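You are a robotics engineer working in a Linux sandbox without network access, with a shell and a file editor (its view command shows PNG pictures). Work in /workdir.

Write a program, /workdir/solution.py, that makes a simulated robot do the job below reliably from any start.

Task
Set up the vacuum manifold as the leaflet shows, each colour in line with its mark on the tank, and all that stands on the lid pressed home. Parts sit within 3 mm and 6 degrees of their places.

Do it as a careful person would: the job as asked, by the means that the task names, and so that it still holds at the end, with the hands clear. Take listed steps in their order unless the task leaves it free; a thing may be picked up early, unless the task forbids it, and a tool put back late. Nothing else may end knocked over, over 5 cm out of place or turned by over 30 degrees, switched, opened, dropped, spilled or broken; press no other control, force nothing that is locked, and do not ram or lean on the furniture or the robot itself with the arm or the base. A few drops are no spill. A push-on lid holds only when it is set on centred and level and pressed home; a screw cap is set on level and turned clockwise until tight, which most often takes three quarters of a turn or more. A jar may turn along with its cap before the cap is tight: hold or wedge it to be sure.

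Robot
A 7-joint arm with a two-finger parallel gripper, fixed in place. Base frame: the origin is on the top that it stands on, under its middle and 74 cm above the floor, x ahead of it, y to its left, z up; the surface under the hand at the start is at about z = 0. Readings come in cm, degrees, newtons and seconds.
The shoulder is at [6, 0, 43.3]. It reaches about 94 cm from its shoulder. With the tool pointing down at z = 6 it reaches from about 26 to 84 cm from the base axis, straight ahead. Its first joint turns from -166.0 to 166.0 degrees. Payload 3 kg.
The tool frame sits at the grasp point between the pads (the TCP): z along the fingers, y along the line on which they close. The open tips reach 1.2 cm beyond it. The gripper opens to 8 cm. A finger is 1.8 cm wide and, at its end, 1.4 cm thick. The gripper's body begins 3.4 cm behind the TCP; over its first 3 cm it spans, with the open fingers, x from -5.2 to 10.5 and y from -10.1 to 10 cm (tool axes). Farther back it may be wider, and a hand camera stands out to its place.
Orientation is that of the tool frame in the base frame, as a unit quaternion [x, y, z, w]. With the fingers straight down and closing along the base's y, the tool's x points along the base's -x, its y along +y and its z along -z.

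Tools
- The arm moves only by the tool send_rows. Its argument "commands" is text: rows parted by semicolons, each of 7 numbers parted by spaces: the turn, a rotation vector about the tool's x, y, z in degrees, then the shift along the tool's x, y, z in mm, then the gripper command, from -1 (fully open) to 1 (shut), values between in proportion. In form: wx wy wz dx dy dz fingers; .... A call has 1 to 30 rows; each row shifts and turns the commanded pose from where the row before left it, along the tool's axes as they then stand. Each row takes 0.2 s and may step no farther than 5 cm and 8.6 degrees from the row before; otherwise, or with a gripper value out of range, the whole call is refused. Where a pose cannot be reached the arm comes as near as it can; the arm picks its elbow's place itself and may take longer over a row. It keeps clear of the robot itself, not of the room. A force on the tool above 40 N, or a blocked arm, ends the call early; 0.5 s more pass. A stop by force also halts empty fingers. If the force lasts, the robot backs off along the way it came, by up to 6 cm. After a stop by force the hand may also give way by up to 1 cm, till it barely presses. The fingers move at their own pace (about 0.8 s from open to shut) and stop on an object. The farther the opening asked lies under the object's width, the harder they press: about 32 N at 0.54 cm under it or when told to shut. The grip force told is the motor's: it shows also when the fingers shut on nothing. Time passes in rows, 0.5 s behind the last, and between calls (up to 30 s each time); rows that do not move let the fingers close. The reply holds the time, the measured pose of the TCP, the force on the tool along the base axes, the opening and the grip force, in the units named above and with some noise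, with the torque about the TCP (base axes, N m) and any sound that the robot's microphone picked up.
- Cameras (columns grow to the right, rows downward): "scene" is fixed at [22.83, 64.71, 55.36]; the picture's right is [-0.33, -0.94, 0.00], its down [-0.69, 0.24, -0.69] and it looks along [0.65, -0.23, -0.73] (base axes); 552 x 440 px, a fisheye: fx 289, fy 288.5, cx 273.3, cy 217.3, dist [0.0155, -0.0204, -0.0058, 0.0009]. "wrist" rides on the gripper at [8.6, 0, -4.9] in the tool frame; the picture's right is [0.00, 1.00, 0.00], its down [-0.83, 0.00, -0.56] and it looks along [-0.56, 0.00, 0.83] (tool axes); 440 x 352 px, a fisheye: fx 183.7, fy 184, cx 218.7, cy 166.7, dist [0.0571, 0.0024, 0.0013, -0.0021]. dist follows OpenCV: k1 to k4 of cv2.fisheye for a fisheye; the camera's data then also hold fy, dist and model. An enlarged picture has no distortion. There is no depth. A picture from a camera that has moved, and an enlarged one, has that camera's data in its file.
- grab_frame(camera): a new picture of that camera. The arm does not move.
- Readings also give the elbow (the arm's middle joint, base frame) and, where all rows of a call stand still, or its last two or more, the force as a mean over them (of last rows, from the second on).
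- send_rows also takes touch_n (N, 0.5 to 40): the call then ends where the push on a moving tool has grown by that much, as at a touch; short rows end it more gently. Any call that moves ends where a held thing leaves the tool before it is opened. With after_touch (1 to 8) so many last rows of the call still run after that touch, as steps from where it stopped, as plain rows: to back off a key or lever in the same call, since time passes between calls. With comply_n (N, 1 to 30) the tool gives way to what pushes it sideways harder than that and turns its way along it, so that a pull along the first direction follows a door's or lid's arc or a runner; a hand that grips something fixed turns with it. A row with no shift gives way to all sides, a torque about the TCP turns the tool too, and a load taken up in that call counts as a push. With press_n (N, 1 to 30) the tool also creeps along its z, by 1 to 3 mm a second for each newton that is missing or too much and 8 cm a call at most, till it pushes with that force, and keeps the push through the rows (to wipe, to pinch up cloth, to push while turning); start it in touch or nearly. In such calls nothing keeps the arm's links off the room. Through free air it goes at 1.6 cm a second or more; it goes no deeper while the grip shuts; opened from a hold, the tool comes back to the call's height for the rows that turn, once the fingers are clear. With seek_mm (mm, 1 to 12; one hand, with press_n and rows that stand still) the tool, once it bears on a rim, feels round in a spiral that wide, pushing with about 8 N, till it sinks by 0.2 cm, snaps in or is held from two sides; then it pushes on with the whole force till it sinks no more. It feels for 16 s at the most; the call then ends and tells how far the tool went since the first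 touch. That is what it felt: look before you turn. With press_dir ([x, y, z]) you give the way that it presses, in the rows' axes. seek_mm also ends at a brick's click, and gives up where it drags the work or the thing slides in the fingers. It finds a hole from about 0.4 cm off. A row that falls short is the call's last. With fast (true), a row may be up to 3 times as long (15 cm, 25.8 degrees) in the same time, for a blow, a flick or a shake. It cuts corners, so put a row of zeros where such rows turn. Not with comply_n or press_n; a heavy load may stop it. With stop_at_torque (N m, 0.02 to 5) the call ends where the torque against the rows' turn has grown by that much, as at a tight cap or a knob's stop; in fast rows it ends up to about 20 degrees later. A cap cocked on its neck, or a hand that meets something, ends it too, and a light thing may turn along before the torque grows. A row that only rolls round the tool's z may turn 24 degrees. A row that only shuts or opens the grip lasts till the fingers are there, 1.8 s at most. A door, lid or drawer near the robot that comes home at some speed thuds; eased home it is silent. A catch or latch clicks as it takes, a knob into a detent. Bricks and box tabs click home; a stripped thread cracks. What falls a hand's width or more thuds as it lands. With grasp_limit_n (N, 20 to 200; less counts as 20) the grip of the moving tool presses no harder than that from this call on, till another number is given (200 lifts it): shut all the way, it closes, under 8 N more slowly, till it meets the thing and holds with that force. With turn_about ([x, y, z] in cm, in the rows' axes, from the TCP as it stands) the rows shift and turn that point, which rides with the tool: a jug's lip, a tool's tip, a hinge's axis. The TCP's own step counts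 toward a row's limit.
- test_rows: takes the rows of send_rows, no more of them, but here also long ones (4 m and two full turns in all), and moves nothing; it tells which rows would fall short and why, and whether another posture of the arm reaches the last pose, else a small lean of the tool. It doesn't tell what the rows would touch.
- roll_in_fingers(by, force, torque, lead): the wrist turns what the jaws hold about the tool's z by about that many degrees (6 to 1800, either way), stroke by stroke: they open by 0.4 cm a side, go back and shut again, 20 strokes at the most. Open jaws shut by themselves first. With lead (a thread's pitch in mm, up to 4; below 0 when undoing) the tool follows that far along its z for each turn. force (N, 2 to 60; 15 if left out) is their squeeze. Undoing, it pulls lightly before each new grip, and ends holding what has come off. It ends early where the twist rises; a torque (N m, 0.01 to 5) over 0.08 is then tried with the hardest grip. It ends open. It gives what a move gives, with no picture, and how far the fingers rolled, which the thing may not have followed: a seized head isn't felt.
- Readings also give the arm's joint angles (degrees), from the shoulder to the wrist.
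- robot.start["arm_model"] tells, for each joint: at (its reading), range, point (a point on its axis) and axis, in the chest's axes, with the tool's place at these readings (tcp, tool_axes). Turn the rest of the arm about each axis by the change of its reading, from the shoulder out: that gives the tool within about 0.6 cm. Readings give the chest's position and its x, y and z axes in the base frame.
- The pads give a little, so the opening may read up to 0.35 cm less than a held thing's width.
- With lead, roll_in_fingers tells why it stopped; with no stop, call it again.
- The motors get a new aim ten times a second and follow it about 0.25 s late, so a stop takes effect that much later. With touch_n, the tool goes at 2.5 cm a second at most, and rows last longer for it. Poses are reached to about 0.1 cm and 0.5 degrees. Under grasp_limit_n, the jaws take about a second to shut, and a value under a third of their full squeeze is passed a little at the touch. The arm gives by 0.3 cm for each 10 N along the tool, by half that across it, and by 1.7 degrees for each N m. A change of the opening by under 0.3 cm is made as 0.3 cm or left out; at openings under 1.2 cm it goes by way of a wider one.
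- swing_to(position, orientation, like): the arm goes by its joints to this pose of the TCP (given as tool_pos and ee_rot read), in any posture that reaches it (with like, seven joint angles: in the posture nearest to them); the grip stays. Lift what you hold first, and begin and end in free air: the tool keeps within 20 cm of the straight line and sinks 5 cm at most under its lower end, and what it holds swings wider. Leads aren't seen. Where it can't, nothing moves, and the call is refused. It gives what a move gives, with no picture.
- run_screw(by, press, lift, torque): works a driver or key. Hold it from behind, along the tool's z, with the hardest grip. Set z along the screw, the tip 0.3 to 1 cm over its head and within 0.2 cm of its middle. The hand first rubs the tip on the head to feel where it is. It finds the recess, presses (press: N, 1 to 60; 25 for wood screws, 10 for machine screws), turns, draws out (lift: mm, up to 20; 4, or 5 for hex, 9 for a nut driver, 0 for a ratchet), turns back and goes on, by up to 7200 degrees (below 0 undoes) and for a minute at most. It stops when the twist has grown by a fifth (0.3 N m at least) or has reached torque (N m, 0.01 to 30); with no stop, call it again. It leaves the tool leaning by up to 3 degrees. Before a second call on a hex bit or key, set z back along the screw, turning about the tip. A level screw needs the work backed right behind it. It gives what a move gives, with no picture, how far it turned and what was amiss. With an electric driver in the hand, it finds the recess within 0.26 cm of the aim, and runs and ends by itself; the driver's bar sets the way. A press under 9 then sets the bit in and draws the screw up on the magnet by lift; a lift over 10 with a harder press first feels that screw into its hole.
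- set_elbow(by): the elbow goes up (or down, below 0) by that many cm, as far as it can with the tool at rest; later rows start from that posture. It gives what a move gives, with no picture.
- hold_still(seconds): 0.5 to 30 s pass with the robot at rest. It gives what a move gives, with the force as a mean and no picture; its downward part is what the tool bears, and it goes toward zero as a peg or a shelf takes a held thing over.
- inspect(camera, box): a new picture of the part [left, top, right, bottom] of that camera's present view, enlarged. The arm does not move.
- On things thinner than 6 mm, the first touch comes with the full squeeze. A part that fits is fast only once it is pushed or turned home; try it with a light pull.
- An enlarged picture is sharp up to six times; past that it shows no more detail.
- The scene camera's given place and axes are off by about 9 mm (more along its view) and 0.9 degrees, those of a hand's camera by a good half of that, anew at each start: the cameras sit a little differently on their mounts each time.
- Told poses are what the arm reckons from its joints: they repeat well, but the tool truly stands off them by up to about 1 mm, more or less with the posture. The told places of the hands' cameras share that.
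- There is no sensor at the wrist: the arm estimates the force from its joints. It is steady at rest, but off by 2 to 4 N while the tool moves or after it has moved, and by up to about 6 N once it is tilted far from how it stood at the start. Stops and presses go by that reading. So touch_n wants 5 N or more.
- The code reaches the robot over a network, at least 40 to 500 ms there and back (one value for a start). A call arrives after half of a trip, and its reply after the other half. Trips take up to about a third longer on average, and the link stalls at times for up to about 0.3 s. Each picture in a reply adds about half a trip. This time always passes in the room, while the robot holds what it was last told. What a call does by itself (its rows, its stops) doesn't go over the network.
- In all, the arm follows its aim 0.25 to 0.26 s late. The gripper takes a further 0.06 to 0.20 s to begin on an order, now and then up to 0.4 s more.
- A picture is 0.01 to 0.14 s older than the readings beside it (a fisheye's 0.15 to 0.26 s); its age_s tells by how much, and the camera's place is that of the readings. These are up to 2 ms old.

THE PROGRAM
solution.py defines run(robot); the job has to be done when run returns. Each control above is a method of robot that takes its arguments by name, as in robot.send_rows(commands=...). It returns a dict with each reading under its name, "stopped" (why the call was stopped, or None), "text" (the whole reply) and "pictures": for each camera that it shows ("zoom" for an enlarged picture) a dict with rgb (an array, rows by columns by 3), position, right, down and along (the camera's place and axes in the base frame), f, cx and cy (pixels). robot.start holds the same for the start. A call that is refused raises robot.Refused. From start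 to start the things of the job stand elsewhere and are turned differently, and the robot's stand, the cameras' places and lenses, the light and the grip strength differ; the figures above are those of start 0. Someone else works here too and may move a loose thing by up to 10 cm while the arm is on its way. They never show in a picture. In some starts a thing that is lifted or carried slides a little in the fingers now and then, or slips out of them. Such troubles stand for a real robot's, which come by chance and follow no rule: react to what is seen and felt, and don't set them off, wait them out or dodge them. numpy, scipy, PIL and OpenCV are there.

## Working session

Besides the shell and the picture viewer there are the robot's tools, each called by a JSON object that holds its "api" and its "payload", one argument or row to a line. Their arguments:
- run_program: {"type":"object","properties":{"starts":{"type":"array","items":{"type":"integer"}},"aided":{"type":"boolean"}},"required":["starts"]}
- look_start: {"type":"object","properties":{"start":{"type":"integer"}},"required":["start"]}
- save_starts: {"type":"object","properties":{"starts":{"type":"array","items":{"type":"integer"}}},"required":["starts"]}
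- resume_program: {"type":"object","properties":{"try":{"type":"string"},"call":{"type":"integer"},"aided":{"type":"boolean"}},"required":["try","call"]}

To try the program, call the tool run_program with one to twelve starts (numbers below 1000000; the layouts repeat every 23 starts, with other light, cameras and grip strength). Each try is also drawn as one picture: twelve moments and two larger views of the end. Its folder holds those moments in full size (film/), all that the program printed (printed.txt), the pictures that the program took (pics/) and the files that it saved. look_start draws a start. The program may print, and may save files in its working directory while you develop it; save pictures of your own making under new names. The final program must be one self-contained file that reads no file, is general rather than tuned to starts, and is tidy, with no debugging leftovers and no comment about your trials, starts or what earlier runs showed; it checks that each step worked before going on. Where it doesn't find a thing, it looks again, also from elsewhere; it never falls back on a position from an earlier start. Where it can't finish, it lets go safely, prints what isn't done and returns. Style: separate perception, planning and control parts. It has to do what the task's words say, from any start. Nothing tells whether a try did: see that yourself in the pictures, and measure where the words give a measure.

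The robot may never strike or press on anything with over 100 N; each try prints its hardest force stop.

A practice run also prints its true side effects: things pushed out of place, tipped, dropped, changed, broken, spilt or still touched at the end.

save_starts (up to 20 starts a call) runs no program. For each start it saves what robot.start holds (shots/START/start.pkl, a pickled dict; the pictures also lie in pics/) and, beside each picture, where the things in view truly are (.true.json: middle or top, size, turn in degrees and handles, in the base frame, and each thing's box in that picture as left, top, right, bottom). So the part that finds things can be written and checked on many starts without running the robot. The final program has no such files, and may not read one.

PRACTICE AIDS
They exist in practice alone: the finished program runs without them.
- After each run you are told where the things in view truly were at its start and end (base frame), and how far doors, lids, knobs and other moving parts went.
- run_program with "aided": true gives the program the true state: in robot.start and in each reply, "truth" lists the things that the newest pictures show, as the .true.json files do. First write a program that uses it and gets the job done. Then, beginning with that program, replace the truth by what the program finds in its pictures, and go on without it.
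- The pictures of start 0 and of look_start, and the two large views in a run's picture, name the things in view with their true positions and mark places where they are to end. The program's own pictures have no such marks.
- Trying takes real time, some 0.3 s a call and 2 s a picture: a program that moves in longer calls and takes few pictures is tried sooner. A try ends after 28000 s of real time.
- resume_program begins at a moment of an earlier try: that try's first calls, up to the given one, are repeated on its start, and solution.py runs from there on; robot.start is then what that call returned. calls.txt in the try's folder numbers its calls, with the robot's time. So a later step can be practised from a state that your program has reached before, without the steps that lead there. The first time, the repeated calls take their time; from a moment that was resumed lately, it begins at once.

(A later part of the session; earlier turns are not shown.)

```bash
cd /workdir; cat src/f_job.py
```

```text
# ======================================================================================
# Looking round: where to put the camera, and what its pictures say of the bench
# ======================================================================================

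class Lookout:
    """Finds the things on the bench and keeps their places up to date."""

    def __init__(self, pilot, eye, bench):
        self.pilot, self.arm, self.eye, self.bench = pilot, pilot.arm, eye, bench
        self.tank_from_above = None  # the tank's pose as it was measured with the hand empty
        self.looks = None  # where the camera saw the held part when its seat was last known

    def overviews(self, near):
        """Brings the camera high over a place, then elsewhere, but never far from the tank."""
        radius, azimuth = to_polar(near)[:2]
        middle = azimuth if self.bench.tank.pose is None else to_polar(self.bench.tank.pose)[1]
        middle = np.clip(middle, -70, 70)
        first = np.clip(radius, 46, 66), np.clip(azimuth - middle, -22, 22)
        for reach, turn in (first, (52, 22), (52, -22), (42, 0), (66, 0)):
            self.pilot.go_to(from_polar(reach, middle + turn, 40, 0, -20))
            yield

    def candidates(self, thing, near, base=0.0):
        """Places where a flat thing seems to stand, each with an enlarged picture of it."""
        family = self.bench.family(thing.root())
        for _ in self.overviews(near):
            picture, hiding = self.eye.wide(), self.bench.blocks(family)
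            for pose, fit in self.eye.search(picture, thing.outline, thing.level, hiding,
                                             np.r_[picture.told[:2, 3], base], 50, 6):
                taken = [other.pose for other in self.bench.things
                         if other.holder is None and other.pose is not None and other not in family]
                if fit.support < 0.3 or any(np.linalg.norm((pose - other)[:2, 3]) < 7
                                            for other in taken):
                    continue
                closer = self.eye.zoom(thing.corners(pose))
                pose, fit = self.eye.fit([closer], thing.outline, pose, hiding + thing.blocks(pose),
                                         [2, 2, 0.3, 0.02, 0.02, 5], 0.6)
                if fit.support > 0.55:
                    yield pose, closer
        raise Stuck(f"the {thing.name} is nowhere to be seen")

    def survey(self):
        """Finds all the things afresh."""
        bench = self.bench
        bench.forget()
        self.arm.follow([at_height(self.arm.aim, 40)])
        for pose, _ in self.candidates(bench.tank, self.arm.aim):
            bench.tank.put(at_height(pose, 0))
            if self.study_tank():
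                break
        self.tank_from_above = bench.tank.pose
        for thing in (bench.lid, bench.carrier):
            thing.put(at_height(next(self.candidates(thing, bench.tank.pose))[0], 0))
        plans = dict(TRAY_PLANS)
        for pose, closer in self.candidates(make_tray(), bench.tank.pose):
            self.read_tray(at_height(pose, 0), closer, plans)
            if not plans:
                break

    def study_tank(self):
        """Calibrates the camera on the tank's rim and reads which way round its marks run."""
        tank, pictures = self.bench.tank, []
        azimuth = to_polar(tank.pose)[1]
        lengthwise = azimuth + wrapped(2 * (yaw_of(tank.pose) - azimuth)) / 2
        for turn, back in ((0, 0), (-70, 5), (70, 5)):
            hand = hand_pose([*tank.pose[:2, 3], HIGHWAY], lengthwise + turn) @ shift(x=back)
            if reachable(hand):
                self.pilot.go_to(hand)
                pictures.append(self.eye.zoom(tank.corners()))
        if not self.eye.calibrate(pictures, tank):
            return False
        patch = np.array([[x, -4.0, MARK_HEIGHT + z] for x in (-0.6, 0, 0.6) for z in (-0.2, 0.2)])
        for pose, picture in itertools.product((tank.pose, tank.pose @ shift(yaw=180)), pictures):
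            camera = self.eye.camera(picture)
            if (invert(pose) @ camera)[1, 3] < -8 and all(
                    colour_shares(picture, camera, apply(pose @ shift(x), patch))[colour] > 0.4
                    for colour, x in STATIONS.items()):
                tank.put(pose)
                return True
        return False

    def read_colours(self, picture, kind, poses):
        """The colours of four parts that stand at the poses, and how plainly they show."""
        camera, shares = self.eye.camera(picture), []
        for pose in poses:
            x, y, _ = apply(invert(pose), camera[:3, 3])
            x, y = np.array([x, y]) * kind.width / 2 / np.hypot(x, y)
            band = [[x, y, z] for z in np.linspace(*COLOURED_BANDS[kind], 8)]
            shares.append(colour_shares(picture, camera, apply(pose, band)))
        totals = sorted((sum(share[colour] for share, colour in zip(shares, order)), order)
                        for order in itertools.permutations(HUES))
        return totals[-1][1], totals[-1][0] - totals[-2][0]

    def read_tray(self, pose, picture, plans):
        """Tells by its parts which tray this is and which way round, and notes them."""
        for name, turned in itertools.product(plans, (pose, pose @ shift(yaw=180))):
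            tray, parts, plainness = make_tray(), [], []
            tray.name = name
            tray.put(turned)
            for kind, seats in plans[name].items():
                colours = [None] * len(seats)
                if kind in COLOURED_BANDS:
                    colours, plain = self.read_colours(picture, kind, [turned @ s for s in seats])
                    plainness.append(plain)
                for seat, colour in zip(seats, colours):
                    parts.append(make_part(kind, colour))
                    parts[-1].holder, parts[-1].seat = tray, seat
            if min(plainness) < 0.5:
                continue
            self.bench.things += [tray, *parts]
            turned, fit = self.eye.fit([picture], self.bench.outline(tray), turned,
                                       self.bench.blocks(), [0.3, 0.3, 0.08, 0.01, 0.01, 1], 0.2)
            if fit.support > 0.55:
                tray.put(turned)
                del plans[name]
                return
            del self.bench.things[-1 - len(parts):]

    def look_from_sides(self, points, heading):
        """Two slanting pictures of some points, from the right and the left of a heading."""
        pictures = []
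        for side in (-90, 90):
            self.pilot.go_to(overhead(points.mean(0), heading + side, 10))
            pictures.append(self.eye.zoom(points))
        return pictures

    def find(self, thing, seats):
        """Finds a lost thing again: first in such of the seats as are near, then anywhere."""
        last = thing.holder, thing.seat
        for holder, seat in seats:
            if holder is None or np.linalg.norm((holder.pose @ seat - thing.pose)[:2, 3]) > 12:
                continue
            region = Block(holder.pose @ seat @ shift(z=3), [6 if thing.small else 12, 6, 3])
            pictures = self.look_from_sides(region.corners(), yaw_of(self.bench.tank.pose))
            if thing.small:
                self.locate(holder.landmark(), pictures, 0.8)
            thing.holder, thing.seat, thing.toppled = holder, seat, False
            if self.stands_right(thing, pictures):
                return
            thing.holder, thing.seat = last
        if thing.small:
            self.find_fallen(thing)
        else:
            self.find_moved(thing)

    def find_moved(self, thing):
        """Searches the table for something large, along with all that it bears."""
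        bench, root = self.bench, thing.root()
        root.put(at_height(shift(*root.pose[:3, 3], yaw_of(root.pose)), 0))
        mark = bench.lid if bench.lid.holder is root else root
        before = mark.pose
        pose, _ = next(self.candidates(mark, before, before[2, 3]))
        if mark.kind is None and abs(wrapped(yaw_of(pose) - yaw_of(before))) > 90:
            pose = pose @ shift(yaw=180)
        mark.seen_at(at_height(pose, before[2, 3]))

    def find_fallen(self, part):
        """Searches the table and the trays round the place where a small part was lost."""
        near, others = part.pose, self.bench.blocks([part])
        for _ in self.overviews(near):
            guesses = []
            for offset in ((0, 0), *itertools.product((-13, 13), repeat=2)):
                centre = near[:2, 3] + offset
                picture = self.eye.zoom_at([*centre, 0], 11)
                for posture, base in itertools.product(postures(part), (0, TRAY_TOP)):
                    guesses += [(fit.support * fit.count, posture, pose) for pose, fit
                                in self.eye.search(picture, posture.outline, posture.level,
                                                   others, np.r_[centre, base], 11, 3)]
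            tried = []
            for score, posture, pose in sorted(guesses, key=lambda guess: -guess[0]):
                place = pose[:3, 3]
                if score < 18 or any(np.linalg.norm(place - old) < 1 for old in tried):
                    continue
                tried.append(place)
                if len(tried) <= 4 and self.confirm(part, posture, pose, others):
                    return
        raise Stuck(f"the {part.name} has fallen and is nowhere to be seen")

    def confirm(self, part, posture, pose, others):
        """Looks from two sides at where a part seems to have fallen, and notes it if it has."""
        pictures = self.look_from_sides(part.corners(pose @ posture.part_pose), yaw_of(pose))
        pose, fit = self.eye.fit(pictures, posture.outline, pose, others, [1, 1, 1, 0.01, 6, 8], 0.7)
        middle = apply(pose @ posture.part_pose, [[0, 0, part.kind.height / 2]])
        found = fit.support > 0.45 and fit.count > 40 and clearance(middle, others) > 0.3
        if found:
            part.put(pose @ posture.part_pose)
            part.toppled = tilt_of(part.pose) > 45
        return found

    def locate(self, thing, pictures, reach):
        """Notes where a large thing stands now; tells how far from where it was thought to be."""
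        root = thing.root()
        root.put(at_height(root.pose, 0))
        spread = [1, 1, 0.08 if len(pictures) == 1 else 0.02, 0.01, 0.01, 3]
        pose, fit = self.eye.fit(pictures, self.bench.outline(thing), thing.pose,
                                 self.bench.blocks(), spread, reach)
        if fit.support < 0.42 or fit.count < 30:
            if len(pictures) == 1:
                raise Lost(thing)
            return self.locate(thing, pictures[1:], 2 * reach)
        moved = np.abs(thing.corners(pose) - thing.corners()).max()
        thing.seen_at(pose)
        return moved

    def see_held(self, thing, seat, tilts=(0,)):
        """Where a picture shows a held thing in the tool frame; it may have slid off its seat."""
        hand, outline, others = self.arm.pose, close_outline(thing), self.bench.blocks()
        turns = range(-30, 31) if thing.kind is LID else [0]
        poses = [hand @ nudge([0, 0, 0, 0, tilt, 0]) @ seat @ shift(0, 0, -by, turn) for by, tilt,
                 turn in itertools.product(np.arange(-0.14, 1.7, 0.07), tilts, turns)]
        corners = thing.corners(hand @ seat)
        picture = self.eye.zoom(np.r_[corners, corners - [0, 0, 1.7]])
        picture.riders = self.eye.hand_blocks()
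        pose = self.eye.sweep(picture, outline.rims(), poses, others + picture.riders, 0.055)
        tilt, reach = (3, 0.2) if thing.small else (1, 0.35)
        fitted, fit = self.eye.fit([picture], outline, pose, others + thing.blocks(pose),
                                   [0.05, 0.04, 0.2, 0.3, tilt, 1], reach, hand)
        return invert(hand) @ (fitted if fit.support > 0.3 else pose)

    def note_grip(self, part):
        self.looks = self.see_held(part, part.seat)

    def locate_held(self, thing, in_doubt=False):
        """Notes how a thing has slid and tilted between the fingers.

        A small part is placed more exactly by its grip than by a picture of it, so only the
        change in its looks counts, and only if it has plainly slid or is in doubt.
        """
        if not thing.small:
            thing.seat = self.see_held(thing, thing.seat)
            return
        looks = self.see_held(thing, self.looks, range(-10, 11, 2) if in_doubt else [0])
        change = step_between(np.eye(4), looks @ invert(self.looks)) * [1, 0, 1, 0, 1, 0]
        if in_doubt or change[2] > 0.17:
            thing.seat, self.looks = nudge(change) @ thing.seat, looks

    def beside_tank(self, hand):
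        """A pose on the highway, and two under it from which the load hides little of the tank."""
        tank, options = self.bench.tank, []
        rim = apply(tank.pose, tank.outline.rows[:, 0])
        for x, y, turn, z in itertools.product((0, -8, 8), (-16, -20, -24), range(-60, 61, 20),
                                               (HIGHWAY, 22)):
            aside = tank.pose @ shift(x, y, 0, turn) @ invert(tank.pose)
            views = [at_height(aside @ hand, height) for height in (HIGHWAY, z, z - 4)]
            if all(map(reachable, views)):
                shown = min(self.eye.would_show(view, rim) for view in views[1:])
                options.append((shown + 0.01 * (y + z - abs(x)) - 0.004 * abs(turn), views))
        if not options:
            raise Stuck("the camera cannot be brought beside the tank")
        return max(options, key=lambda option: option[0])[1]

    def prefer_view_from_above(self):
        """Goes back to the better measure of the tank if it has not moved since."""
        tank = self.bench.tank
        if np.abs(tank.corners(self.tank_from_above) - tank.corners()).max() < 0.35:
            tank.put(self.tank_from_above)

    def stands_right(self, thing, pictures):
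        """Whether the pictures show a thing on its seat, all the way down and level."""
        rise, lean = (0.15, 1.2) if thing.kind is LID else (0.5, 5.0)
        pose, fit = self.eye.fit(pictures, thing.outline, thing.pose, self.bench.blocks(),
                                 [0.25, 0.25, 0.3, 1.5, 1.5, 2], 0.5)
        off = step_between(thing.pose, pose)
        return (fit.support > 0.42 and fit.count > 24 * len(pictures) and np.hypot(*off[:2]) < 0.6
                and off[2] < rise and np.hypot(*off[3:5]) < lean)

    def is_seated(self, thing):
        """Looks at a thing that has just been set down, and from two sides if in doubt."""
        return self.stands_right(thing, [self.eye.zoom(thing.corners())]) or self.stands_right(
            thing, self.look_from_sides(thing.corners(), yaw_of(self.bench.tank.pose)))

    def read_turn(self, thing):
        """Notes from above which way the lever or the needle of a part on the lid points."""
        lid, pointer = self.bench.lid, POINTERS[thing.kind]
        self.pilot.go_to(overhead(thing.pose[:3, 3] - 2.5 * lid.pose[:3, 1],
                                  heading_of(self.arm.aim)))
        self.locate(lid, [self.eye.zoom_at(thing.pose[:3, 3], 6)], 0.7)
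        picture = self.eye.zoom(thing.corners())
        around = Outline().join(self.bench.outline(lid), invert(thing.seat))
        pose, _ = self.eye.fit([picture], around, thing.pose, self.bench.blocks(),
                               [0.2, 0.2, 0.05, 0.01, 0.01, 0.01], 0.15)
        body = thing.blocks(pose)[:1]
        turned = [pose @ shift(yaw=turn) for turn in range(0, 360, 2)]
        pose = self.eye.sweep(picture, pointer, turned, body, 0.04)
        pose, fit = self.eye.fit([picture], pointer, pose, body,
                                 [0.04, 0.04, 0.03, 0.01, 0.01, 3], 0.06)
        if fit.support < 0.4:
            raise Lost(thing)
        thing.seat = thing.seat @ shift(yaw=yaw_of(invert(thing.pose) @ pose))


# ======================================================================================
# The job
# ======================================================================================

ATTEMPTS = 8
Step = namedtuple("Step", "thing holder seat")


def leaflet_steps(bench):
    """What goes where, in the leaflet's order."""
    tank, carrier, lid = bench.tank, bench.carrier, bench.lid
    steps = [Step(carrier, tank, shift(z=TANK_FLOOR))]
    steps += [Step(*bench.parts(VIAL, colour), carrier, shift(x, 0, CARRIER_FLOOR))
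              for colour, x in STATIONS.items()]
    steps.append(Step(lid, tank, shift(z=TANK_RIM - LID.entry)))
    steps.append(Step(*bench.parts(GAUGE), lid, shift(z=SOCKET_TOP - GAUGE.entry)))
    steps += [Step(stopper, lid, shift(x, 0, PORT_TOP - STOPPER.entry))
              for stopper, x in zip(bench.parts(STOPPER), END_PORTS)]
    steps += [Step(*bench.parts(TAP, colour), lid, shift(x, 0, PORT_TOP - TAP.entry))
              for colour, x in STATIONS.items()]
    steps += [Step(*bench.parts(CARTRIDGE, colour), *bench.parts(TAP, colour),
                   shift(z=TAP.height - CARTRIDGE.entry)) for colour in STATIONS]
    return steps


class Job:
    """Takes each thing, puts it in its place and checks that it sits as it should."""

    def __init__(self, robot):
        self.arm, self.bench = Arm(robot), Bench()
        self.eye, self.planner = Eye(robot, self.arm, self.bench), Planner(self.bench)
        self.pilot = Pilot(self.arm, self.planner)
        self.lookout = Lookout(self.pilot, self.eye, self.bench)
        self.origin, self.way_back = (None, None), []
        self.snaps_due = 0
        self.missed = False

    def take(self, thing, target):
        """Grips a thing so that it can be brought to the target, and lifts it."""
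        arm, kind = self.arm, thing.kind
        if kind is CARRIER and not self.planner.holds(thing, target, True):
            self.haul(thing)
        grasp, planned = self.planner.grasp(thing, target), thing.pose
        high = sum(pose[2, 3] > grasp.way_in[-1][2, 3] + 5.5 for pose in grasp.way_in)
        arm.set_fingers(kind.width + OPENING_TO_TAKE)
        self.pilot.go_to(*grasp.way_in[:high])
        picture, landmark = self.eye.zoom_at(planned[:3, 3] + [0, 0, 2], 6), thing.landmark()
        if landmark and self.lookout.locate(landmark, [picture], 0.6) > 1.0:
            raise Trouble(f"the {thing.name} has been moved")
        moved = thing.pose @ invert(planned)
        if not arm.follow([moved @ pose for pose in grasp.way_in[high - 1:]], 0.5, touch=8):
            raise Trouble(f"the hand touched something on its way to the {thing.name}")
        if not arm.grip(kind.width):
            arm.open_to(kind.width + OPENING_TO_TAKE)
            raise Lost(thing)
        self.origin = thing.holder, thing.seat
        thing.put(thing.pose, arm)
        thing.seat[1, 3] = 0.0
        if thing.small and not thing.toppled:
            self.lookout.note_grip(thing)
        self.way_back = [moved @ pose for pose in grasp.way_out[::-1]] + [arm.pose]
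        arm.follow(self.way_back[-2::-1], stride=3.0, ease_in=True)

    def put_back(self, thing):
        """Takes the held thing back the way it came, and lets go of it there."""
        self.pilot.go_to(self.way_back[0])
        self.arm.follow(self.way_back, stride=0.3, touch=8)
        thing.holder, thing.seat = self.origin
        self.arm.open_to(thing.kind.width + OPENING_TO_TAKE)

    def haul(self, carrier):
        """Draws a carrier that stands too far off nearer, by its near end."""
        arm, (start, end) = self.arm, self.planner.haul(carrier)
        arm.set_fingers(8.0)
        self.pilot.go_to(at_height(start, HIGHWAY), raised(start, 6))
        if self.lookout.locate(carrier, [self.eye.zoom(carrier.corners())], 0.6) > 0.6:
            raise Trouble("the carrier has been moved")
        try:
            if not arm.follow([start], 0.5, touch=8) or not arm.grip(CARRIER_WIDTH):
                raise Trouble("the fingers did not get hold of the carrier's end")
            arm.follow([raised(start, 0.2), raised(end, 0.2), end], 0.5, touch=12)
            carrier.put(at_height(arm.pose @ invert(start) @ carrier.pose, 0))
        finally:
            arm.open_to(8.0)

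    def bring_to_tank(self, thing, seat):
        """Looks at the tank past the held thing, then brings that over its seat in the tank."""
        tank, lookout = self.bench.tank, self.lookout
        before = tank.pose
        high, first, second = lookout.beside_tank(before @ seat @ invert(thing.seat))
        self.pilot.go_to(high, first)
        pictures = [self.eye.zoom(tank.corners())]
        lookout.locate(tank, pictures, 0.8)
        lookout.locate_held(thing)
        self.arm.follow([tank.pose @ invert(before) @ second], rest=3)
        lookout.locate(tank, pictures + [self.eye.zoom(tank.corners())], 0.25)
        if not self.missed:
            lookout.prefer_view_from_above()
        home = tank.pose @ seat @ invert(thing.seat)
        self.arm.follow([at_height(home, 21), raised(home, thing.kind.entry + 1.8)], rest=3)
        lookout.locate_held(thing)

    def bring_to_seat(self, part, holder, seat):
        """Brings the held part over its seat, looking at both from above and from close by."""
        def home():
            return holder.pose @ seat @ invert(part.seat)

        landmark, before, view = holder.landmark(), holder.pose, view_from(home())
        region = Block(raised(before @ seat, part.kind.entry), [7, 7, 1]).corners()
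        self.pilot.go_to(view)
        pictures = [self.eye.zoom(region)]
        self.lookout.locate(landmark, pictures, 0.8)
        if not part.toppled:
            self.lookout.locate_held(part, self.missed)
        self.arm.follow([holder.pose @ invert(before) @ view, at_height(home(), HIGHWAY),
                         raised(home(), part.kind.entry + 1.2)], rest=3)
        self.lookout.locate(landmark, pictures + [self.eye.zoom(region)], 0.25)
        if not part.toppled:
            self.lookout.locate_held(part)

    def lower(self, thing, home):
        """Lowers the held thing gently into its seat, if need be by feel; True if it went in."""
        arm, kind = self.arm, thing.kind
        along_pads = shift(yaw=heading_of(home))[:3, 0]
        for probe in PROBES if thing.small else PROBES[:1]:
            above = shift(*probe * along_pads) @ raised(home, kind.entry + 0.4)
            arm.follow([above], stride=1.0, rest=1)
            arm.aim = above
            arm.follow([at_height(above, home[2, 3] - 0.4)],
                       stride=0.2 if kind.entry < 2 else 0.5, touch=7)
            if kind.slack < (arm.pose - home)[2, 3] < kind.entry - 0.25:
                arm.press(10, 5)
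            short = (arm.pose - home)[2, 3]
            passed_by = kind.snaps and short < -0.3
            if short < kind.slack + 0.1 and not passed_by:
                return True
            arm.follow([above], stride=1.0)
        return False

    def let_go(self, kind):
        self.arm.open_to(kind.width + OPENING_TO_LEAVE)
        self.arm.follow([raised(self.arm.aim, 7)], ease_in=True, rest=2)

    def put(self, thing, holder, seat):
        """Sets the held thing into a seat and lets go. A round push fit is pressed home."""
        seat = invert(holder.pose) @ self.planner.place(thing, holder.pose @ seat)
        if thing.small:
            self.bring_to_seat(thing, holder, seat)
        else:
            self.bring_to_tank(thing, seat)
        home = holder.pose @ seat @ invert(thing.seat)
        is_in = self.lower(thing, home)
        if is_in and thing.kind.snaps and thing.kind not in POINTERS:
            is_in = self.arm.press_home(self.snaps_due)
        if not is_in:
            self.arm.follow([at_height(self.arm.aim, home[2, 3] + thing.kind.entry + 1.5)], 1.0)
            self.missed = True
            raise Trouble(f"the {thing.name} did not go in")
        thing.holder, thing.seat, thing.toppled = holder, seat, False
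        self.let_go(thing.kind)

    def hover(self, thing, height, opening, turn=0.0):
        """Brings the upright hand over a part on the lid; tells its pose at that height."""
        in_thing = self.planner.upright(thing, height, opening, turn)
        self.arm.set_fingers(opening)
        self.pilot.go_to(at_height(thing.pose @ in_thing, HIGHWAY))
        self.lookout.locate(self.bench.lid, [self.eye.zoom_at(thing.pose[:3, 3], 7)], 0.8)
        hand = thing.pose @ in_thing
        self.arm.follow([at_height(hand, HIGHWAY), raised(hand, 2.5)], rest=1)
        return hand

    def press_on(self, thing):
        """Presses a part home with the tips of the shut fingers."""
        hand = self.hover(thing, thing.kind.height + FINGER_TIP, 0.0)
        if self.arm.follow([raised(hand, -0.6)], stride=0.3, touch=7):
            raise Lost(thing)
        self.arm.press_home(self.snaps_due)
        self.arm.follow([raised(self.arm.aim, 5)], ease_in=True)

    def twist(self, thing, angle):
        """Turns a seated part about its axis, stroke by stroke."""
        arm, kind, strokes = self.arm, thing.kind, int(np.ceil(abs(angle) / 36))
        opening = kind.width + OPENING_TO_LEAVE
        hand = self.hover(thing, kind.grip, opening, angle / strokes)
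        for _ in range(strokes):
            if not arm.follow([hand], stride=0.5, touch=8):
                raise Trouble(f"the hand touched something on its way to the {thing.name}")
            try:
                if not arm.grip(kind.width):
                    raise Trouble(f"the fingers did not get hold of the {thing.name}")
                arm.follow([arm.aim @ shift(yaw=-angle / strokes)], rest=2)
            finally:
                arm.open_to(opening)
        thing.seat = thing.seat @ shift(yaw=angle)
        arm.follow([raised(arm.aim, 5)], ease_in=True)

    def settle(self, thing, seat):
        """Sees to it that a seated part points the right way, and that all parts are fast."""
        for twists_left in (3, 2, 1, 0) if thing.kind in POINTERS else ():
            self.lookout.read_turn(thing)
            angle = wrapped(yaw_of(seat) - yaw_of(thing.seat))
            if abs(angle) < (3 if twists_left else 6):
                break
            if not twists_left:
                raise Stuck(f"the {thing.name} does not turn to its place")
            self.twist(thing, angle)
        topmost = [part for part in self.bench.family(self.bench.lid)[1:]
                   if self.bench.family(part) == [part]]
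        for part in sorted(topmost, key=lambda part: part is not thing):
            if self.arm.snaps < self.snaps_due:
                self.press_on(part)
        if self.arm.snaps < self.snaps_due:
            raise Stuck(f"the {thing.name} has not snapped home")

    def move(self, thing, holder, seat):
        if thing.holder is not self.arm:
            self.take(thing, holder.pose @ seat)
        self.put(thing, holder, seat)

    def carry_out(self, thing, holder, seat):
        """Does one step of the leaflet, and goes on from where it stands after each trouble."""
        self.snaps_due = max(self.snaps_due, self.arm.snaps) + thing.kind.snaps
        self.missed, sits_wrong, lost = False, False, []
        home = thing.holder, thing.seat
        for _ in range(ATTEMPTS):
            try:
                if thing.holder is self.arm and not thing.small:
                    self.put_back(thing)
                while lost:
                    self.lookout.find(lost[-1], [(holder, seat), home] * (lost[-1] is thing))
                    lost.pop()
                if thing.kind is VIAL and thing.toppled:
                    self.move(thing, *home)
                if sits_wrong or thing.holder is not holder:
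                    sits_wrong = False
                    self.move(thing, holder, seat)
                sits_wrong = not thing.kind.snaps and not self.lookout.is_seated(thing)
                if sits_wrong:
                    raise Trouble(f"the {thing.name} does not sit right")
                return self.settle(thing, seat)
            except Trouble as trouble:
                print(f"Trying again, because {trouble}.")
                if isinstance(trouble, Dropped) and thing.holder is self.arm:
                    thing.put(thing.pose)
                    lost.append(thing)
                elif isinstance(trouble, Lost):
                    lost.append(trouble.thing)
        raise Stuck(f"the {thing.name} could not be put in its place")

    def survey(self):
        for _ in range(3):
            try:
                return self.lookout.survey()
            except Trouble as trouble:
                print(f"Looking again, because {trouble}.")
        raise Stuck("the bench could not be surveyed")

    def withdraw(self):
        """Gives up whatever the hand still holds, and takes the hand clear of the work."""
        for thing in self.bench.held():
            self.put_back(thing)
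        self.pilot.go_to(at_height(self.arm.aim, 34))

    def run(self):
        """Does the job as far as it can be done, and says what is left."""
        problems, left = (Stuck, Trouble, self.arm.robot.Refused), None
        try:
            self.survey()
            left = leaflet_steps(self.bench)
            while left:
                self.carry_out(*left[0])
                left.pop(0)
            print("The manifold is set up.")
        except problems as problem:
            names = "all parts" if left is None else ", ".join(step.thing.name for step in left)
            print(f"Stopped, because {problem}. Not in place: {names}.")
        try:
            self.withdraw()
        except problems as problem:
            print(f"The hand is not clear of the work, because {problem}.")


def run(robot):
    Job(robot).run()
```

```bash
cd /workdir; cat src/c_percept.py; cat dev/build.sh; ls dev; cat dev/hooks.py 2>/dev/null | head -150
```

```text
# ======================================================================================
# Perception
# ======================================================================================

class Picture:
    """One picture of the hand camera, with the camera's told pose and its lens.

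    The riders are the blocks of the hand, and of what it held, when it was taken.
    """

    def __init__(self, data, riders=()):
        self.data, self.riders = data, list(riders)
        self.image = cv2.GaussianBlur(data["rgb"].astype(np.float32), (0, 0), 0.8)
        self.told = shift(*data["position"])
        axes = np.array([data["right"], data["down"], data["along"]]).T
        self.told[:3, :3] = Rotation.from_matrix(axes).as_matrix()

    def project(self, points):
        """The pixels of points given in the camera's frame."""
        lens = self.data
        if "dist" in lens:
            radius = np.hypot(points[:, 0], points[:, 1]) + 1e-9
            angle = np.minimum(np.arctan2(radius, points[:, 2]), 1.5)
            scale = angle * np.polyval([*lens["dist"][::-1], 1], angle ** 2) / radius
        else:
            scale = 1 / np.maximum(points[:, 2], 1e-3)
        focal = [lens["f"], lens.get("fy", lens["f"])]
        return points[:, :2] * scale[:, None] * focal + [lens["cx"], lens["cy"]]

    def shows(self, pixels, border=4):
        rows, columns = self.image.shape[:2]
        inside = ((pixels > border) & (pixels < [columns - border - 1, rows - border - 1])).all(1)
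        if "dist" in self.data:
            off_centre = np.linalg.norm(pixels - [self.data["cx"], self.data["cy"]], axis=1)
            inside &= off_centre < 1.15 * self.data["f"]
        return inside

    def sample(self, pixels):
        """The colours at an array of pixels that has two leading axes."""
        return cv2.remap(self.image, pixels.astype(np.float32), None, cv2.INTER_LINEAR,
                         borderMode=cv2.BORDER_REPLICATE)


def unhidden(points, eye, blocks):
    free = np.ones(len(points), bool)
    for block in blocks:
        if not block.clear:
            free &= ~block.hides(points, eye)
    return free


# strength: the contrast of each edge, in units of the least that counts as an edge.
Edges = namedtuple("Edges", "points pixels normals strength")


def edge_directions(project, points, tangents, outward):
    """The directions along edges and out across them, as a projection shows them."""
    along, out = (project(points + 0.02 * way) - project(points) for way in (tangents, outward))
    along /= np.linalg.norm(along, axis=1, keepdims=True) + 1e-12
    normals = along[:, ::-1] * [1, -1]
    return along, normals * np.sign((normals * out).sum(1, keepdims=True))


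def find_edges(picture, outline, blocks, in_camera, reach):
    """Looks for each visible sample's edge within so many pixels of where it should be."""
    eye = invert(in_camera)[:3, 3]
    samples = outline.seen_from(eye)
    pixels = picture.project(apply(in_camera, samples.points))
    visible = picture.shows(pixels) & unhidden(samples.points, eye, blocks)
    if not visible.any():
        return Edges(np.zeros((0, 3)), np.zeros((0, 2)), np.zeros((0, 2)), np.zeros(0))
    points, tangents, outward, tones = (column[visible] for column in samples)
    pixels = pixels[visible]
    along, normals = edge_directions(lambda moved: picture.project(apply(in_camera, moved)),
                                     points, tangents, outward)
    offsets = np.arange(-reach - 1.5, reach + 1.6, 0.5)
    across = pixels[:, None] + offsets[:, None] * normals[:, None]
    colours = sum(picture.sample(across + k * along[:, None]) for k in (-1.5, 0, 1.5)) / 3
    change = colours[:, :-2] - colours[:, 2:]
    fall = np.where(tones.any(1, keepdims=True), (change * tones[:, None]).sum(2),
                    0.6 * np.linalg.norm(change, axis=2))
    before, middle, after = fall[:, :-2], fall[:, 1:-1], fall[:, 2:]
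    peaks = np.where((middle >= before) & (middle > after), middle, 0)
    best = (peaks * np.exp(-0.5 * (offsets[2:-2] / reach) ** 2)).argmax(1)
    pick = np.arange(len(points)), best
    curve = np.minimum(before[pick] - 2 * middle[pick] + after[pick], -1e-6)
    offset = offsets[2:-2][best] + np.clip(0.25 * (before[pick] - after[pick]) / curve, -.25, .25)
    floor = 1.0 + 0.012 * colours.mean((1, 2))
    return Edges(points, pixels + offset[:, None] * normals, normals, peaks[pick] / floor)


Sight = namedtuple("Sight", "picture outline blocks in_camera")
Fit = namedtuple("Fit", "values support count")


def fit_edges(sights, spread, reaches):
    """Finds the values for which the outlines lie on the pictures' edges.

    Each sight's in_camera(values) is its thing's pose in the camera's frame; spread says
    how far from zero each value may be. The support is the share of the visible edges that
    agree, counted apart for the thing's x and y, whichever is the less.
    """
    spread = np.r_[spread, 0.5]
    values = np.zeros(len(spread))

    def misses(values, edges):
        return np.concatenate([
            ((sight.picture.project(apply(sight.in_camera(values), seen.points)) - seen.pixels)
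             * seen.normals).sum(1) for sight, seen in zip(sights, edges)]) + values[-1]

    for reach in reaches:
        edges = [find_edges(*sight[:3], sight.in_camera(values), reach) for sight in sights]
        found = np.concatenate([seen.strength > 1 for seen in edges])
        if found.sum() < 8:
            return Fit(values[:-1], 0.0, 0)
        miss = misses(values, edges)
        slopes = np.array([misses(values + 1e-3 * unit, edges) - miss
                           for unit in np.eye(len(values))]).T / 1e-3
        step = np.zeros(len(values))
        for scale in np.geomspace(reach, max(0.5, reach / 6), 10):
            weights = found / (1 + ((miss + slopes @ step) / scale) ** 2) / (2 * scale) ** 2
            normal = slopes.T @ (weights[:, None] * slopes) + np.diag(spread ** -2.0)
            step = -np.linalg.solve(normal, slopes.T @ (weights * miss) + values / spread ** 2)
        values = values + step
    tolerance = np.concatenate([np.full(len(seen.points), 0.9 + sight.picture.data["f"] / 700)
                                for sight, seen in zip(sights, edges)])
    agree = found & (np.abs(miss + slopes @ step) < tolerance)
    pull = slopes[:, :2] ** 2 * np.concatenate([
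        (apply(sight.in_camera(values), seen.points) ** 2).sum(1, keepdims=True)
        / sight.picture.data["f"] ** 2 for sight, seen in zip(sights, edges)])
    support = (pull[agree].sum(0) / (pull.sum(0) + 0.04 * pull.sum() + 1e-9)).min()
    return Fit(values[:-1], support, int(agree.sum()))


def edge_maps(picture, camera, grid, tones):
    """For each tone and each of 16 directions, how plainly it falls off on a level grid."""
    in_camera = apply(invert(camera), grid.reshape(-1, 3))
    pixels = picture.project(in_camera)
    shown = (picture.shows(pixels) & (in_camera[:, 2] > 0)).reshape(grid.shape[:2])
    plane = picture.sample(pixels.reshape(*grid.shape[:2], 2))
    floor = 0.2 * cv2.blur(plane.mean(2), (3, 3)) + 6
    cross, maps = cv2.getStructuringElement(cv2.MORPH_CROSS, (3, 3)), {}
    for tone in tones:
        channel = plane @ np.float32(tone if any(tone) else TONES["light"])
        dx, dy = (cv2.Sobel(channel, -1, *order, scale=-0.25) for order in ((1, 0), (0, 1)))
        gain = shown / (np.hypot(dx, dy) + floor)
        falls = [(dx * np.cos(way) + dy * np.sin(way)) * gain for way in np.arange(16) * np.pi / 8]
        maps[tone] = [cv2.dilate(np.float32(fall if any(tone) else abs(fall)), cross)
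                      for fall in falls]
    return maps


def search_plane(picture, camera, outline, centre, level, radius, count):
    """The likeliest upright poses of an outline round a centre, best first.

    The picture is laid flat at the level over the centre at which most of the edges lie.
    """
    def flat(points):
        rays = apply(shift(yaw=yaw), points) - eye
        return eye[:2] + rays[:, :2] * (level - eye[2]) / rays[:, 2:]

    eye, large = camera[:3, 3] - centre, np.abs(outline.rows[:, 0]).max() > 8
    cell, margin, turn = (0.4, 33, 3) if large else (0.16, 40, 8)
    size = 2 * int(radius / cell) + 1
    line = (np.arange(size + 2 * margin) - size // 2 - margin) * cell
    grid = np.stack(np.meshgrid(line, line, [level]), -1)[:, :, 0] + centre
    maps = edge_maps(picture, camera, grid, set(map(tuple, outline.rows[:, 3])))
    best, best_yaw = np.full((size, size), -1, "f"), np.zeros((size, size))
    for yaw in range(0, 360, turn):
        samples = outline.seen_from(apply(shift(yaw=-yaw), eye))
        cells = np.rint(flat(samples.points) / cell).astype(int) + margin
        x, y = edge_directions(flat, *samples[:3])[1].T
        score = np.zeros((size, size), "f")
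        for (x, y), way, tone in zip(cells, np.rint(np.arctan2(y, x) * 8 / np.pi), samples.tones):
            score += maps[tuple(tone)][int(way)][y:y + size, x:x + size]
        best_yaw[score > best] = yaw
        np.maximum(best, score, out=best)
    poses = []
    for _ in range(count):
        row, column = np.unravel_index(best.argmax(), best.shape)
        poses.append(shift(*grid[row + margin, column + margin, :2], centre[2],
                           best_yaw[row, column]))
        cv2.circle(best, (int(column), int(row)), 6, -1, -1)
    return poses


def colour_shares(picture, camera, points):
    """For each of the kit's colours, the share of the points that show it."""
    pixels = picture.project(apply(invert(camera), points))
    hue, saturation, value = cv2.cvtColor(picture.sample(pixels[None]), cv2.COLOR_RGB2HSV)[0].T
    vivid = picture.shows(pixels) & (saturation > 0.5) & (value > 20)
    return {colour: np.mean(vivid & (np.abs(wrapped(hue - middle)) < width))
            for (colour, middle), width in zip(HUES.items(), (20, 16, 45, 35))}


class Eye:
    """The hand camera: takes pictures and fits the models to them."""

    def __init__(self, robot, arm, bench):
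        self.robot, self.arm, self.bench = robot, arm, bench
        self.lens = Picture(robot.start["pictures"]["wrist"])
        self.in_hand = invert(arm.pose) @ self.lens.told
        self.mount = np.eye(4)

    def camera(self, picture):
        return picture.told @ self.mount

    def hand_blocks(self):
        return [block.placed(self.arm.pose)
                for block in HAND_BODY[:1] + finger_blocks(self.arm.opening)]

    def _riders(self):
        return self.hand_blocks() + [block for held in self.bench.held() for block in held.blocks()]

    def _picture(self, reply, name):
        self.arm.listen(reply)
        return Picture(reply["pictures"][name], self._riders())

    def _aim_at(self, hand, points):
        """The pixels of points with the hand at a pose, and the nearest that can be enlarged."""
        pixels = self.lens.project(apply(invert(hand @ self.in_hand @ self.mount), points))
        centre = np.array([self.lens.data["cx"], self.lens.data["cy"]])
        return pixels, np.clip(pixels, centre - [180, 152], centre + [180, 125])

    def would_show(self, hand, points):
        """The share of the points that a picture would show past the hand and its load."""
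        pixels, inside = self._aim_at(hand, points)
        blocks = [block.placed(hand @ invert(self.arm.pose)) for block in self._riders()]
        return np.mean((pixels == inside).all(1)
                       & unhidden(points, (hand @ self.in_hand)[:3, 3], blocks))

    def wide(self):
        return self._picture(self.robot.grab_frame(camera="wrist"), "wrist")

    def zoom(self, points):
        """An enlarged picture that takes in the points, as far as the lens allows."""
        pixels = self._aim_at(self.arm.pose, points)[1]
        box = [int(side) for side in (*(pixels.min(0) - 8), *(pixels.max(0) + 9))]
        return self._picture(self.robot.inspect(camera="wrist", box=box), "zoom")

    def zoom_at(self, point, radius):
        return self.zoom(Block(shift(*point), [radius, radius, 1.0]).corners())

    def fit(self, pictures, outline, pose, blocks, spread, reach, pivot=None):
        """The pose near the given one that suits the pictures, and how well it does.

        The spread is given along and about the axes of the pivot, the reach in cm.
        """
        def sight(picture):
            to_camera = invert(self.camera(picture)) @ pivot
            hiding = [block.placed(invert(pose)) for block in blocks + picture.riders]
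            return Sight(picture, outline, hiding, lambda values: to_camera @ nudge(values) @ rest)

        pivot = pose if pivot is None else pivot
        rest = invert(pivot) @ pose
        distance = np.linalg.norm((self.camera(pictures[-1]) - pivot)[:3, 3])
        first = max(3.0, reach * pictures[-1].data["f"] / distance)
        reaches = [first, *np.geomspace(first, 2.5, 2 + int(np.log2(first / 2.5) * 1.5)), 2.5]
        fit = fit_edges([sight(picture) for picture in pictures], spread, reaches)
        return pivot @ nudge(fit.values) @ rest, fit

    def sweep(self, picture, outline, poses, blocks, reach):
        """Of many poses, the one at which the most edges show within a reach, given in cm."""
        def score(pose):
            hiding = [block.placed(invert(pose)) for block in blocks]
            edges = find_edges(picture, outline, hiding, invert(camera) @ pose, pixels)
            return (edges.strength / (edges.strength + 10)).sum() / (len(edges.points) + 8)

        camera = self.camera(picture)
        distance = np.linalg.norm(camera[:3, 3] - apply(poses[0], outline.rows[:, 0].mean(0)))
        pixels = max(1.5, round(reach * picture.data["f"] / distance))
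        return max(poses, key=score)

    def search(self, picture, outline, level, blocks, centre, radius, count):
        """Poses of a thing that stands anywhere round a centre, at its height, best first."""
        poses = search_plane(picture, self.camera(picture), outline, centre, level, radius, count)
        return sorted((self.fit([picture], outline, pose, blocks, [2, 2, 0.3, 0.02, 0.02, 5], 0.6)
                       for pose in poses), key=lambda result: -result[1].support)

    def calibrate(self, pictures, tank):
        """Works out how the camera sits on its mount from pictures of the tank's rim."""
        def sight(picture):
            blocks = self.bench.blocks([tank]) + picture.riders
            return Sight(picture, tank.outline, [block.placed(invert(pose)) for block in blocks],
                         lambda values: invert(picture.told @ mount @ nudge(values[3:9]))
                         @ pose @ shift(values[0], values[1], 0, values[2]))

        pose, mount = at_height(tank.pose, 0), self.mount
        fit = fit_edges([sight(picture) for picture in pictures],
                        [1, 1, 2, .6, .6, .6, .8, .8, .8], [16, 16, 12, 8, 6, 4, 3, 2.5, 2.5])
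        if fit.support < 0.7:
            return False
        self.mount = mount @ nudge(fit.values[3:9])
        tank.put(pose @ shift(fit.values[0], fit.values[1], 0, fit.values[2]))
        return True


#!/bin/bash
cd /workdir; cat src/a_base.py src/b_models.py src/c_percept.py src/d_plan.py src/e_control.py src/f_job.py > solution.py
if [ "$1" != final ]; then cat dev/hooks.py >> solution.py; [ -n "$1" ] && cat "$1" >> solution.py; fi
python3 -m pyflakes solution.py 2>/dev/null; python3 -c "import ast;ast.parse(open('solution.py').read())"; wc -l solution.py
an1.py
an2.py
an3.py
an4.py
an4b.py
build.sh
core0.py
e1.py
e10.py
e11.py
e12.py
e13.py
e2.py
e3.py
e4.py
e5.py
e6.py
e7.py
e8.py
e9.py
ed.py
explib.py
hooks.py
l_drop.py
l_lay.py
l_leaf.py
lay.py
meas.py
meas2.py
meas3.py
meas4.py
meas5.py
mont.py
show.sh
t_bias.py
t_cart.py
t_col.py
t_diff.py
t_fall.py
t_fall2.py
t_fall3.py
t_fall4.py
t_fall5.py
t_fall6.py
t_geo.py
t_hand.py
t_hand2.py
t_held.py
t_ik.py
t_moved.py
t_plan.py
t_prof.py
t_ptr.py
t_search.py
t_seat.py
t_seat2.py
t_see.py
t_side.py
t_slide.py
t_tank.py
t_turn.py
v2.py
v3.py
v4.py
v5.py
v_drop.py
view.py
x_drop.py
x_short.py
x_slip.py
x_stats.py
x_turn.py


# ---------------------------------------------------------------- DEV HOOKS
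import pickle, time, traceback, builtins, sys
np.set_printoptions(precision=2, suppress=True, linewidth=220)
DEV = dict(log=[], n=0, truth=None, job=None, t0=time.process_time(), w0=time.time(), txt=[], F=None, events=[])


def _say(*a):
    DEV["txt"].append("[%d %.0f] " % (DEV["n"], DEV.get("t", 0)) + " ".join(str(x) for x in a))


def print(*a):
    _say("PRINT", *a); DEV["events"].append("%d %s" % (DEV["n"], " ".join(str(x) for x in a)[:160]))


def event(*a):
    _say("EVENT", *a); DEV["events"].append("%d %s" % (DEV["n"], " ".join(str(x) for x in a)[:160]))


class Spy:
    def __init__(s, robot):
        s.r = robot; s.start = robot.start; s.Refused = robot.Refused

    def __getattr__(s, name):
        f = getattr(s.r, name)

        def call(**kw):
            r = f(**kw); DEV["n"] += 1; DEV["t"] = r.get("time_s", DEV.get("t", 0)); DEV["F"] = r.get("wrist_force", DEV["F"])
            if r.get("truth"): DEV["truth"] = r["truth"]
            extra = [l for l in r["text"].split("\n") if l and l.split(":")[0] not in (
                "time_s", "tool_pos", "ee_rot", "wrist_force", "torque", "opening", "finger_force", "joint angles", "elbow",
                "chest position", "chest axes", "stops so far")]
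            if name == "send_rows":
                extra = [l.split("; the commanded")[0][:200] for l in extra if not (l.startswith("ran") or "mean" in l or l.startswith("joints allow"))]
                extra = [l.replace("the force on the tool changed by as much as was asked", "TOUCH") for l in extra]
                if extra or "press_n" in kw: _say("      ~", kw.get("press_n", ""), extra, r["tool_pos"], "F", r["wrist_force"], "op", r["opening"])
                for l in extra:
                    if "limit" in l or "pop" in l or "thud" in l or "left" in l or "reach" in l or "blocked" in l: event(l[:70], r["joint angles"])
            elif name == "swing_to": _say("SWING", DEV.get("J"), r["joint angles"], np.array(r["tool_pos"]) - kw["position"], r["stopped"])
            if "joint angles" in r: DEV["J"] = r["joint angles"]
            if name != "send_rows" and "heard" in r["text"]: event(name, [l for l in extra if "heard" in l])
            return r
        return call


def wrap(cls, name):
    old = getattr(cls, name)
    def deco(f):
        setattr(cls, name, lambda self, *a, **k: f(old, self, *a, **k))
    return deco


def keep(tag, pictures, eye, outline, pose0, pose, blocks, sup, name="", **more):
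    p = pictures[-1]
    pack = lambda bl: [(b.pose, b.half, b.rounding, b.clear) for b in bl]
    DEV["log"].append(dict(tag="%d %s" % (DEV["n"], tag), pic=p.data, mount=eye.mount, outline=outline.rows, tubes=outline.tubes, pose0=pose0, pose=pose,
                           blocks=pack(blocks + p.riders), nriders=len(p.riders), hand=eye.arm.pose, sup=sup, truth=DEV["truth"], name=name, **more))


@wrap(Eye, "fit")
def _(old, self, pictures, outline, pose, blocks, spread, reach, pivot=None):
    new, f = old(self, pictures, outline, pose, blocks, spread, reach, pivot)
    if "dist" not in pictures[-1].data and sys._getframe(2).f_code.co_name != "<genexpr>":
        who = sys._getframe(2); th = who.f_locals.get("thing") or who.f_locals.get("part"); tag = "%s %s" % (who.f_code.co_name, th.name if th else "")
        _say("   fit", tag, "sup %.2f n %d" % (f.support, f.count), f.values)
        keep(tag, pictures, self, outline, pose, new, blocks, f.support, th.name if th else "", spread=spread, reach=reach, pivot=pivot)
    return new, f


@wrap(Eye, "sweep")
def _(old, self, picture, outline, poses, blocks, reach):
    new = old(self, picture, outline, poses, blocks, reach)
    who = sys._getframe(2); th = who.f_locals.get("thing")
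    if who.f_code.co_name == "see_held":
        keep("sweep " + th.name, [picture], self, outline, th.pose, new, blocks, 0, th.name)
    return new


@wrap(Eye, "calibrate")
def _(old, self, pictures, tank):
    ok = old(self, pictures, tank)
    _say("calibrate", ok, step_between(np.eye(4), self.mount), tank.pose[:3, 3], yaw_of(tank.pose))
    if not ok: event("calibration failed")
    return ok


@wrap(Planner, "grasp")
def _(old, self, thing, *a, **k):
    g = old(self, thing, *a, **k)
    _say("GRASP", thing.name, to_polar(thing.pose @ g.hand), "ways", len(g.way_in), len(g.way_out))
    return g


CENTRES = dict(carrier=(0, 0, 3.2), vial=(0, 0, 2.9), lid=(0, 0, 1.9), gauge=(0, 0, 1.85), stopper=(0, 0, 1.25), tap=(0, -.3, 1.9), cartridge=(0, 0, 3.3))


def true_of(thing, far=3):
    T = DEV["truth"]
    if not T: return None
    T = T["things"] if isinstance(T, dict) else T
    me = apply(thing.pose, CENTRES[thing.kind.name])
    c = [t for t in T if thing.name in t["name"] and np.linalg.norm(me - t["centre"]) < far]
    return min(c, key=lambda t: np.linalg.norm(me - t["centre"])) if c else None


def report(thing, tag):
    t = true_of(thing)
    if t:
        d = (np.array(t["centre"]) - apply(thing.pose, CENTRES[thing.kind.name])) @ DEV["job"].arm.pose[:3, :3]
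        dy = wrapped(t["yaw"] - yaw_of(thing.pose))
        bad = np.abs(d).max() > 0.25 or abs(t["tilt"] - tilt_of(thing.pose)) > 2 or (thing.kind.keyed and abs(dy) > 2.5)
        (event if bad else _say)("   TRUE", tag, thing.name, d, "yaw %.1f tilt %s/%.1f" % (dy, t["tilt"], tilt_of(thing.pose)))


@wrap(Lookout, "locate_held")
def _(old, self, thing, *a):
    seat = thing.seat.copy()
    r = old(self, thing, *a)
    new = thing.seat; thing.seat = seat; report(thing, "held"); thing.seat = new
    if not np.allclose(new, seat):
        report(thing, "held-after"); d = step_between(seat, new)
        if np.abs(d[:3]).max() > .2 or thing.kind not in (LID, CARRIER): event("slid", thing.name, d)
    return r


@wrap(Lookout, "see_held")
def _(old, self, thing, seat, *a):
    r = old(self, thing, seat, *a)
    _say("   SEE", sys._getframe(2).f_code.co_name, thing.name, "step", step_between(np.eye(4), r @ invert(seat)), "foot", (r - seat)[:3, 3])
    return r


@wrap(Lookout, "stands_right")
def _(old, self, thing, *a):
    r = old(self, thing, *a); report(thing, "seated")
    if not r: event("not right", thing.name, DEV["txt"][-2 if DEV["truth"] else -1].split("sup")[-1])
    return r


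@wrap(Lookout, "read_turn")
def _(old, self, thing):
    old(self, thing); _say("TURN", thing.name, "%.1f" % yaw_of(thing.seat)); report(thing, "turn")


@wrap(Job, "lower")
def _(old, self, thing, home):
    kind = thing.kind; _say("   lower", kind.name, "home", home[:3, 3]); n = DEV["n"]
    r = old(self, thing, home)
    _say("   LOWERED", kind.name, r, (self.arm.pose - home)[:3, 3], DEV["F"])
```

```bash
cd /workdir; grep -n "def lower" -A28 src_old5/f_job.py; grep -n "push" src_old5/b_models.py; sed -n 150,260p dev/hooks.py; ls; ls runs 2>/dev/null | tail -30
```

```text
379:    def lower(self, kind, home):
380-        """Lowers the held thing into its seat, if need be by feel; True if it went in."""
381-        arm = self.arm
382-        for probe in PROBES:
383-            above = probe @ raised(home, kind.entry + 0.4)
384-            arm.follow([above], stride=1.0, rest=1)
385-            arm.aim = above
386-            arm.follow([at_height(above, home[2, 3] - 0.05 * kind.push)],
387-                       stride=0.2 if kind.entry < 2 else 0.5, touch=kind.push)
388-            if kind.slack < (arm.pose - home)[2, 3] < kind.entry - 0.1:
389-                arm.press(kind.push + 3, 5)
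390-            if (arm.pose - home)[2, 3] < kind.slack + 0.1:
391-                return True
392-            arm.follow([above], stride=1.0)
393-        return False
394-
395-    def let_go(self, kind):
396-        self.arm.open_to(kind.width + OPENING_TO_LEAVE)
397-        self.arm.follow([raised(self.arm.aim, 7)], ease_in=True, rest=2)
398-
399-    def put(self, thing, holder, seat):
400-        """Sets the held thing into a seat and lets go. A round push fit is pressed home."""
401-        seat = invert(holder.pose) @ self.planner.place(thing, holder.pose @ seat)
402-        home = self.bring(thing, holder, seat)
403-        is_in = self.lower(thing.kind, home)
404-        if is_in and thing.kind.snaps and thing.kind not in POINTERS:
405-            is_in = self.arm.press_home(self.snaps_due)
406-        if not is_in:
407-            self.arm.follow([at_height(self.arm.aim, home[2, 3] + thing.kind.entry + 1.5)], 1.0)
18:# width: between the pads; push: the force, in N, under which it slides in; slack: how far
19:# short of home it may then stand; snaps: it is a push fit; keyed: its turn matters.
20:Kind = namedtuple("Kind", "name height entry grip lean_rise width push slack snaps keyed")
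    _say("   LOWERED", kind.name, r, (self.arm.pose - home)[:3, 3], DEV["F"])
    if DEV["n"] - n > 2: event("sought", kind.name, r, (self.arm.pose - home)[:3, 3])
    return r


for _n in ("twist",):
    @wrap(Job, _n)
    def _(old, self, thing, *a, _n=_n):
        event(_n, thing.name, *["%.1f" % x for x in a]); return old(self, thing, *a)


@wrap(Job, "press_on")
def _(old, self, thing):
    n = self.arm.snaps; old(self, thing)
    (_say if self.arm.snaps > n and thing.kind in POINTERS else event)("press_on", thing.name, self.arm.snaps - n)


@wrap(Job, "__init__")
def _(old, self, robot):
    old(self, robot); DEV["job"] = self


_run = run


def run(robot):
    try:
        _run(Spy(robot))
    except Exception:
        _say(traceback.format_exc()); DEV["events"].append(traceback.format_exc()[-600:])
    for t in DEV["job"].bench.things:
        if t.holder is None and t.pose is not None: _say("END", t.name, t.pose[:3, 3], "%.1f" % yaw_of(t.pose))
    pickle.dump(DEV["log"], open("log.pkl", "wb"))
    _say("cpu %.0f wall %.0f snaps %d" % (time.process_time() - DEV["t0"], time.time() - DEV["w0"], DEV["job"].arm.snaps))
    open("log.txt", "w").write("\n".join(DEV["txt"]) + "\n"); open("events.txt", "w").write("\n".join(DEV["events"]) + "\n")
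    builtins.print("snaps", DEV["job"].arm.snaps, "events", len(DEV["events"]))
dev
pics
runs
shots
solution.py
src
src_old
src_old2
src_old3
src_old4
src_old5
start0
v
017_start25
017_start26
017_start27
017_start28
018_start29
018_start30
018_start31
018_start32
018_start33
018_start34
018_start35
018_start36
018_start37
018_start38
018_start39
018_start40
024_start30
024_start32
024_start34
024_start38
024_start39
024_start41
024_start42
024_start43
024_start44
024_start45
024_start46
024_start47
025_start107
025_start38
```

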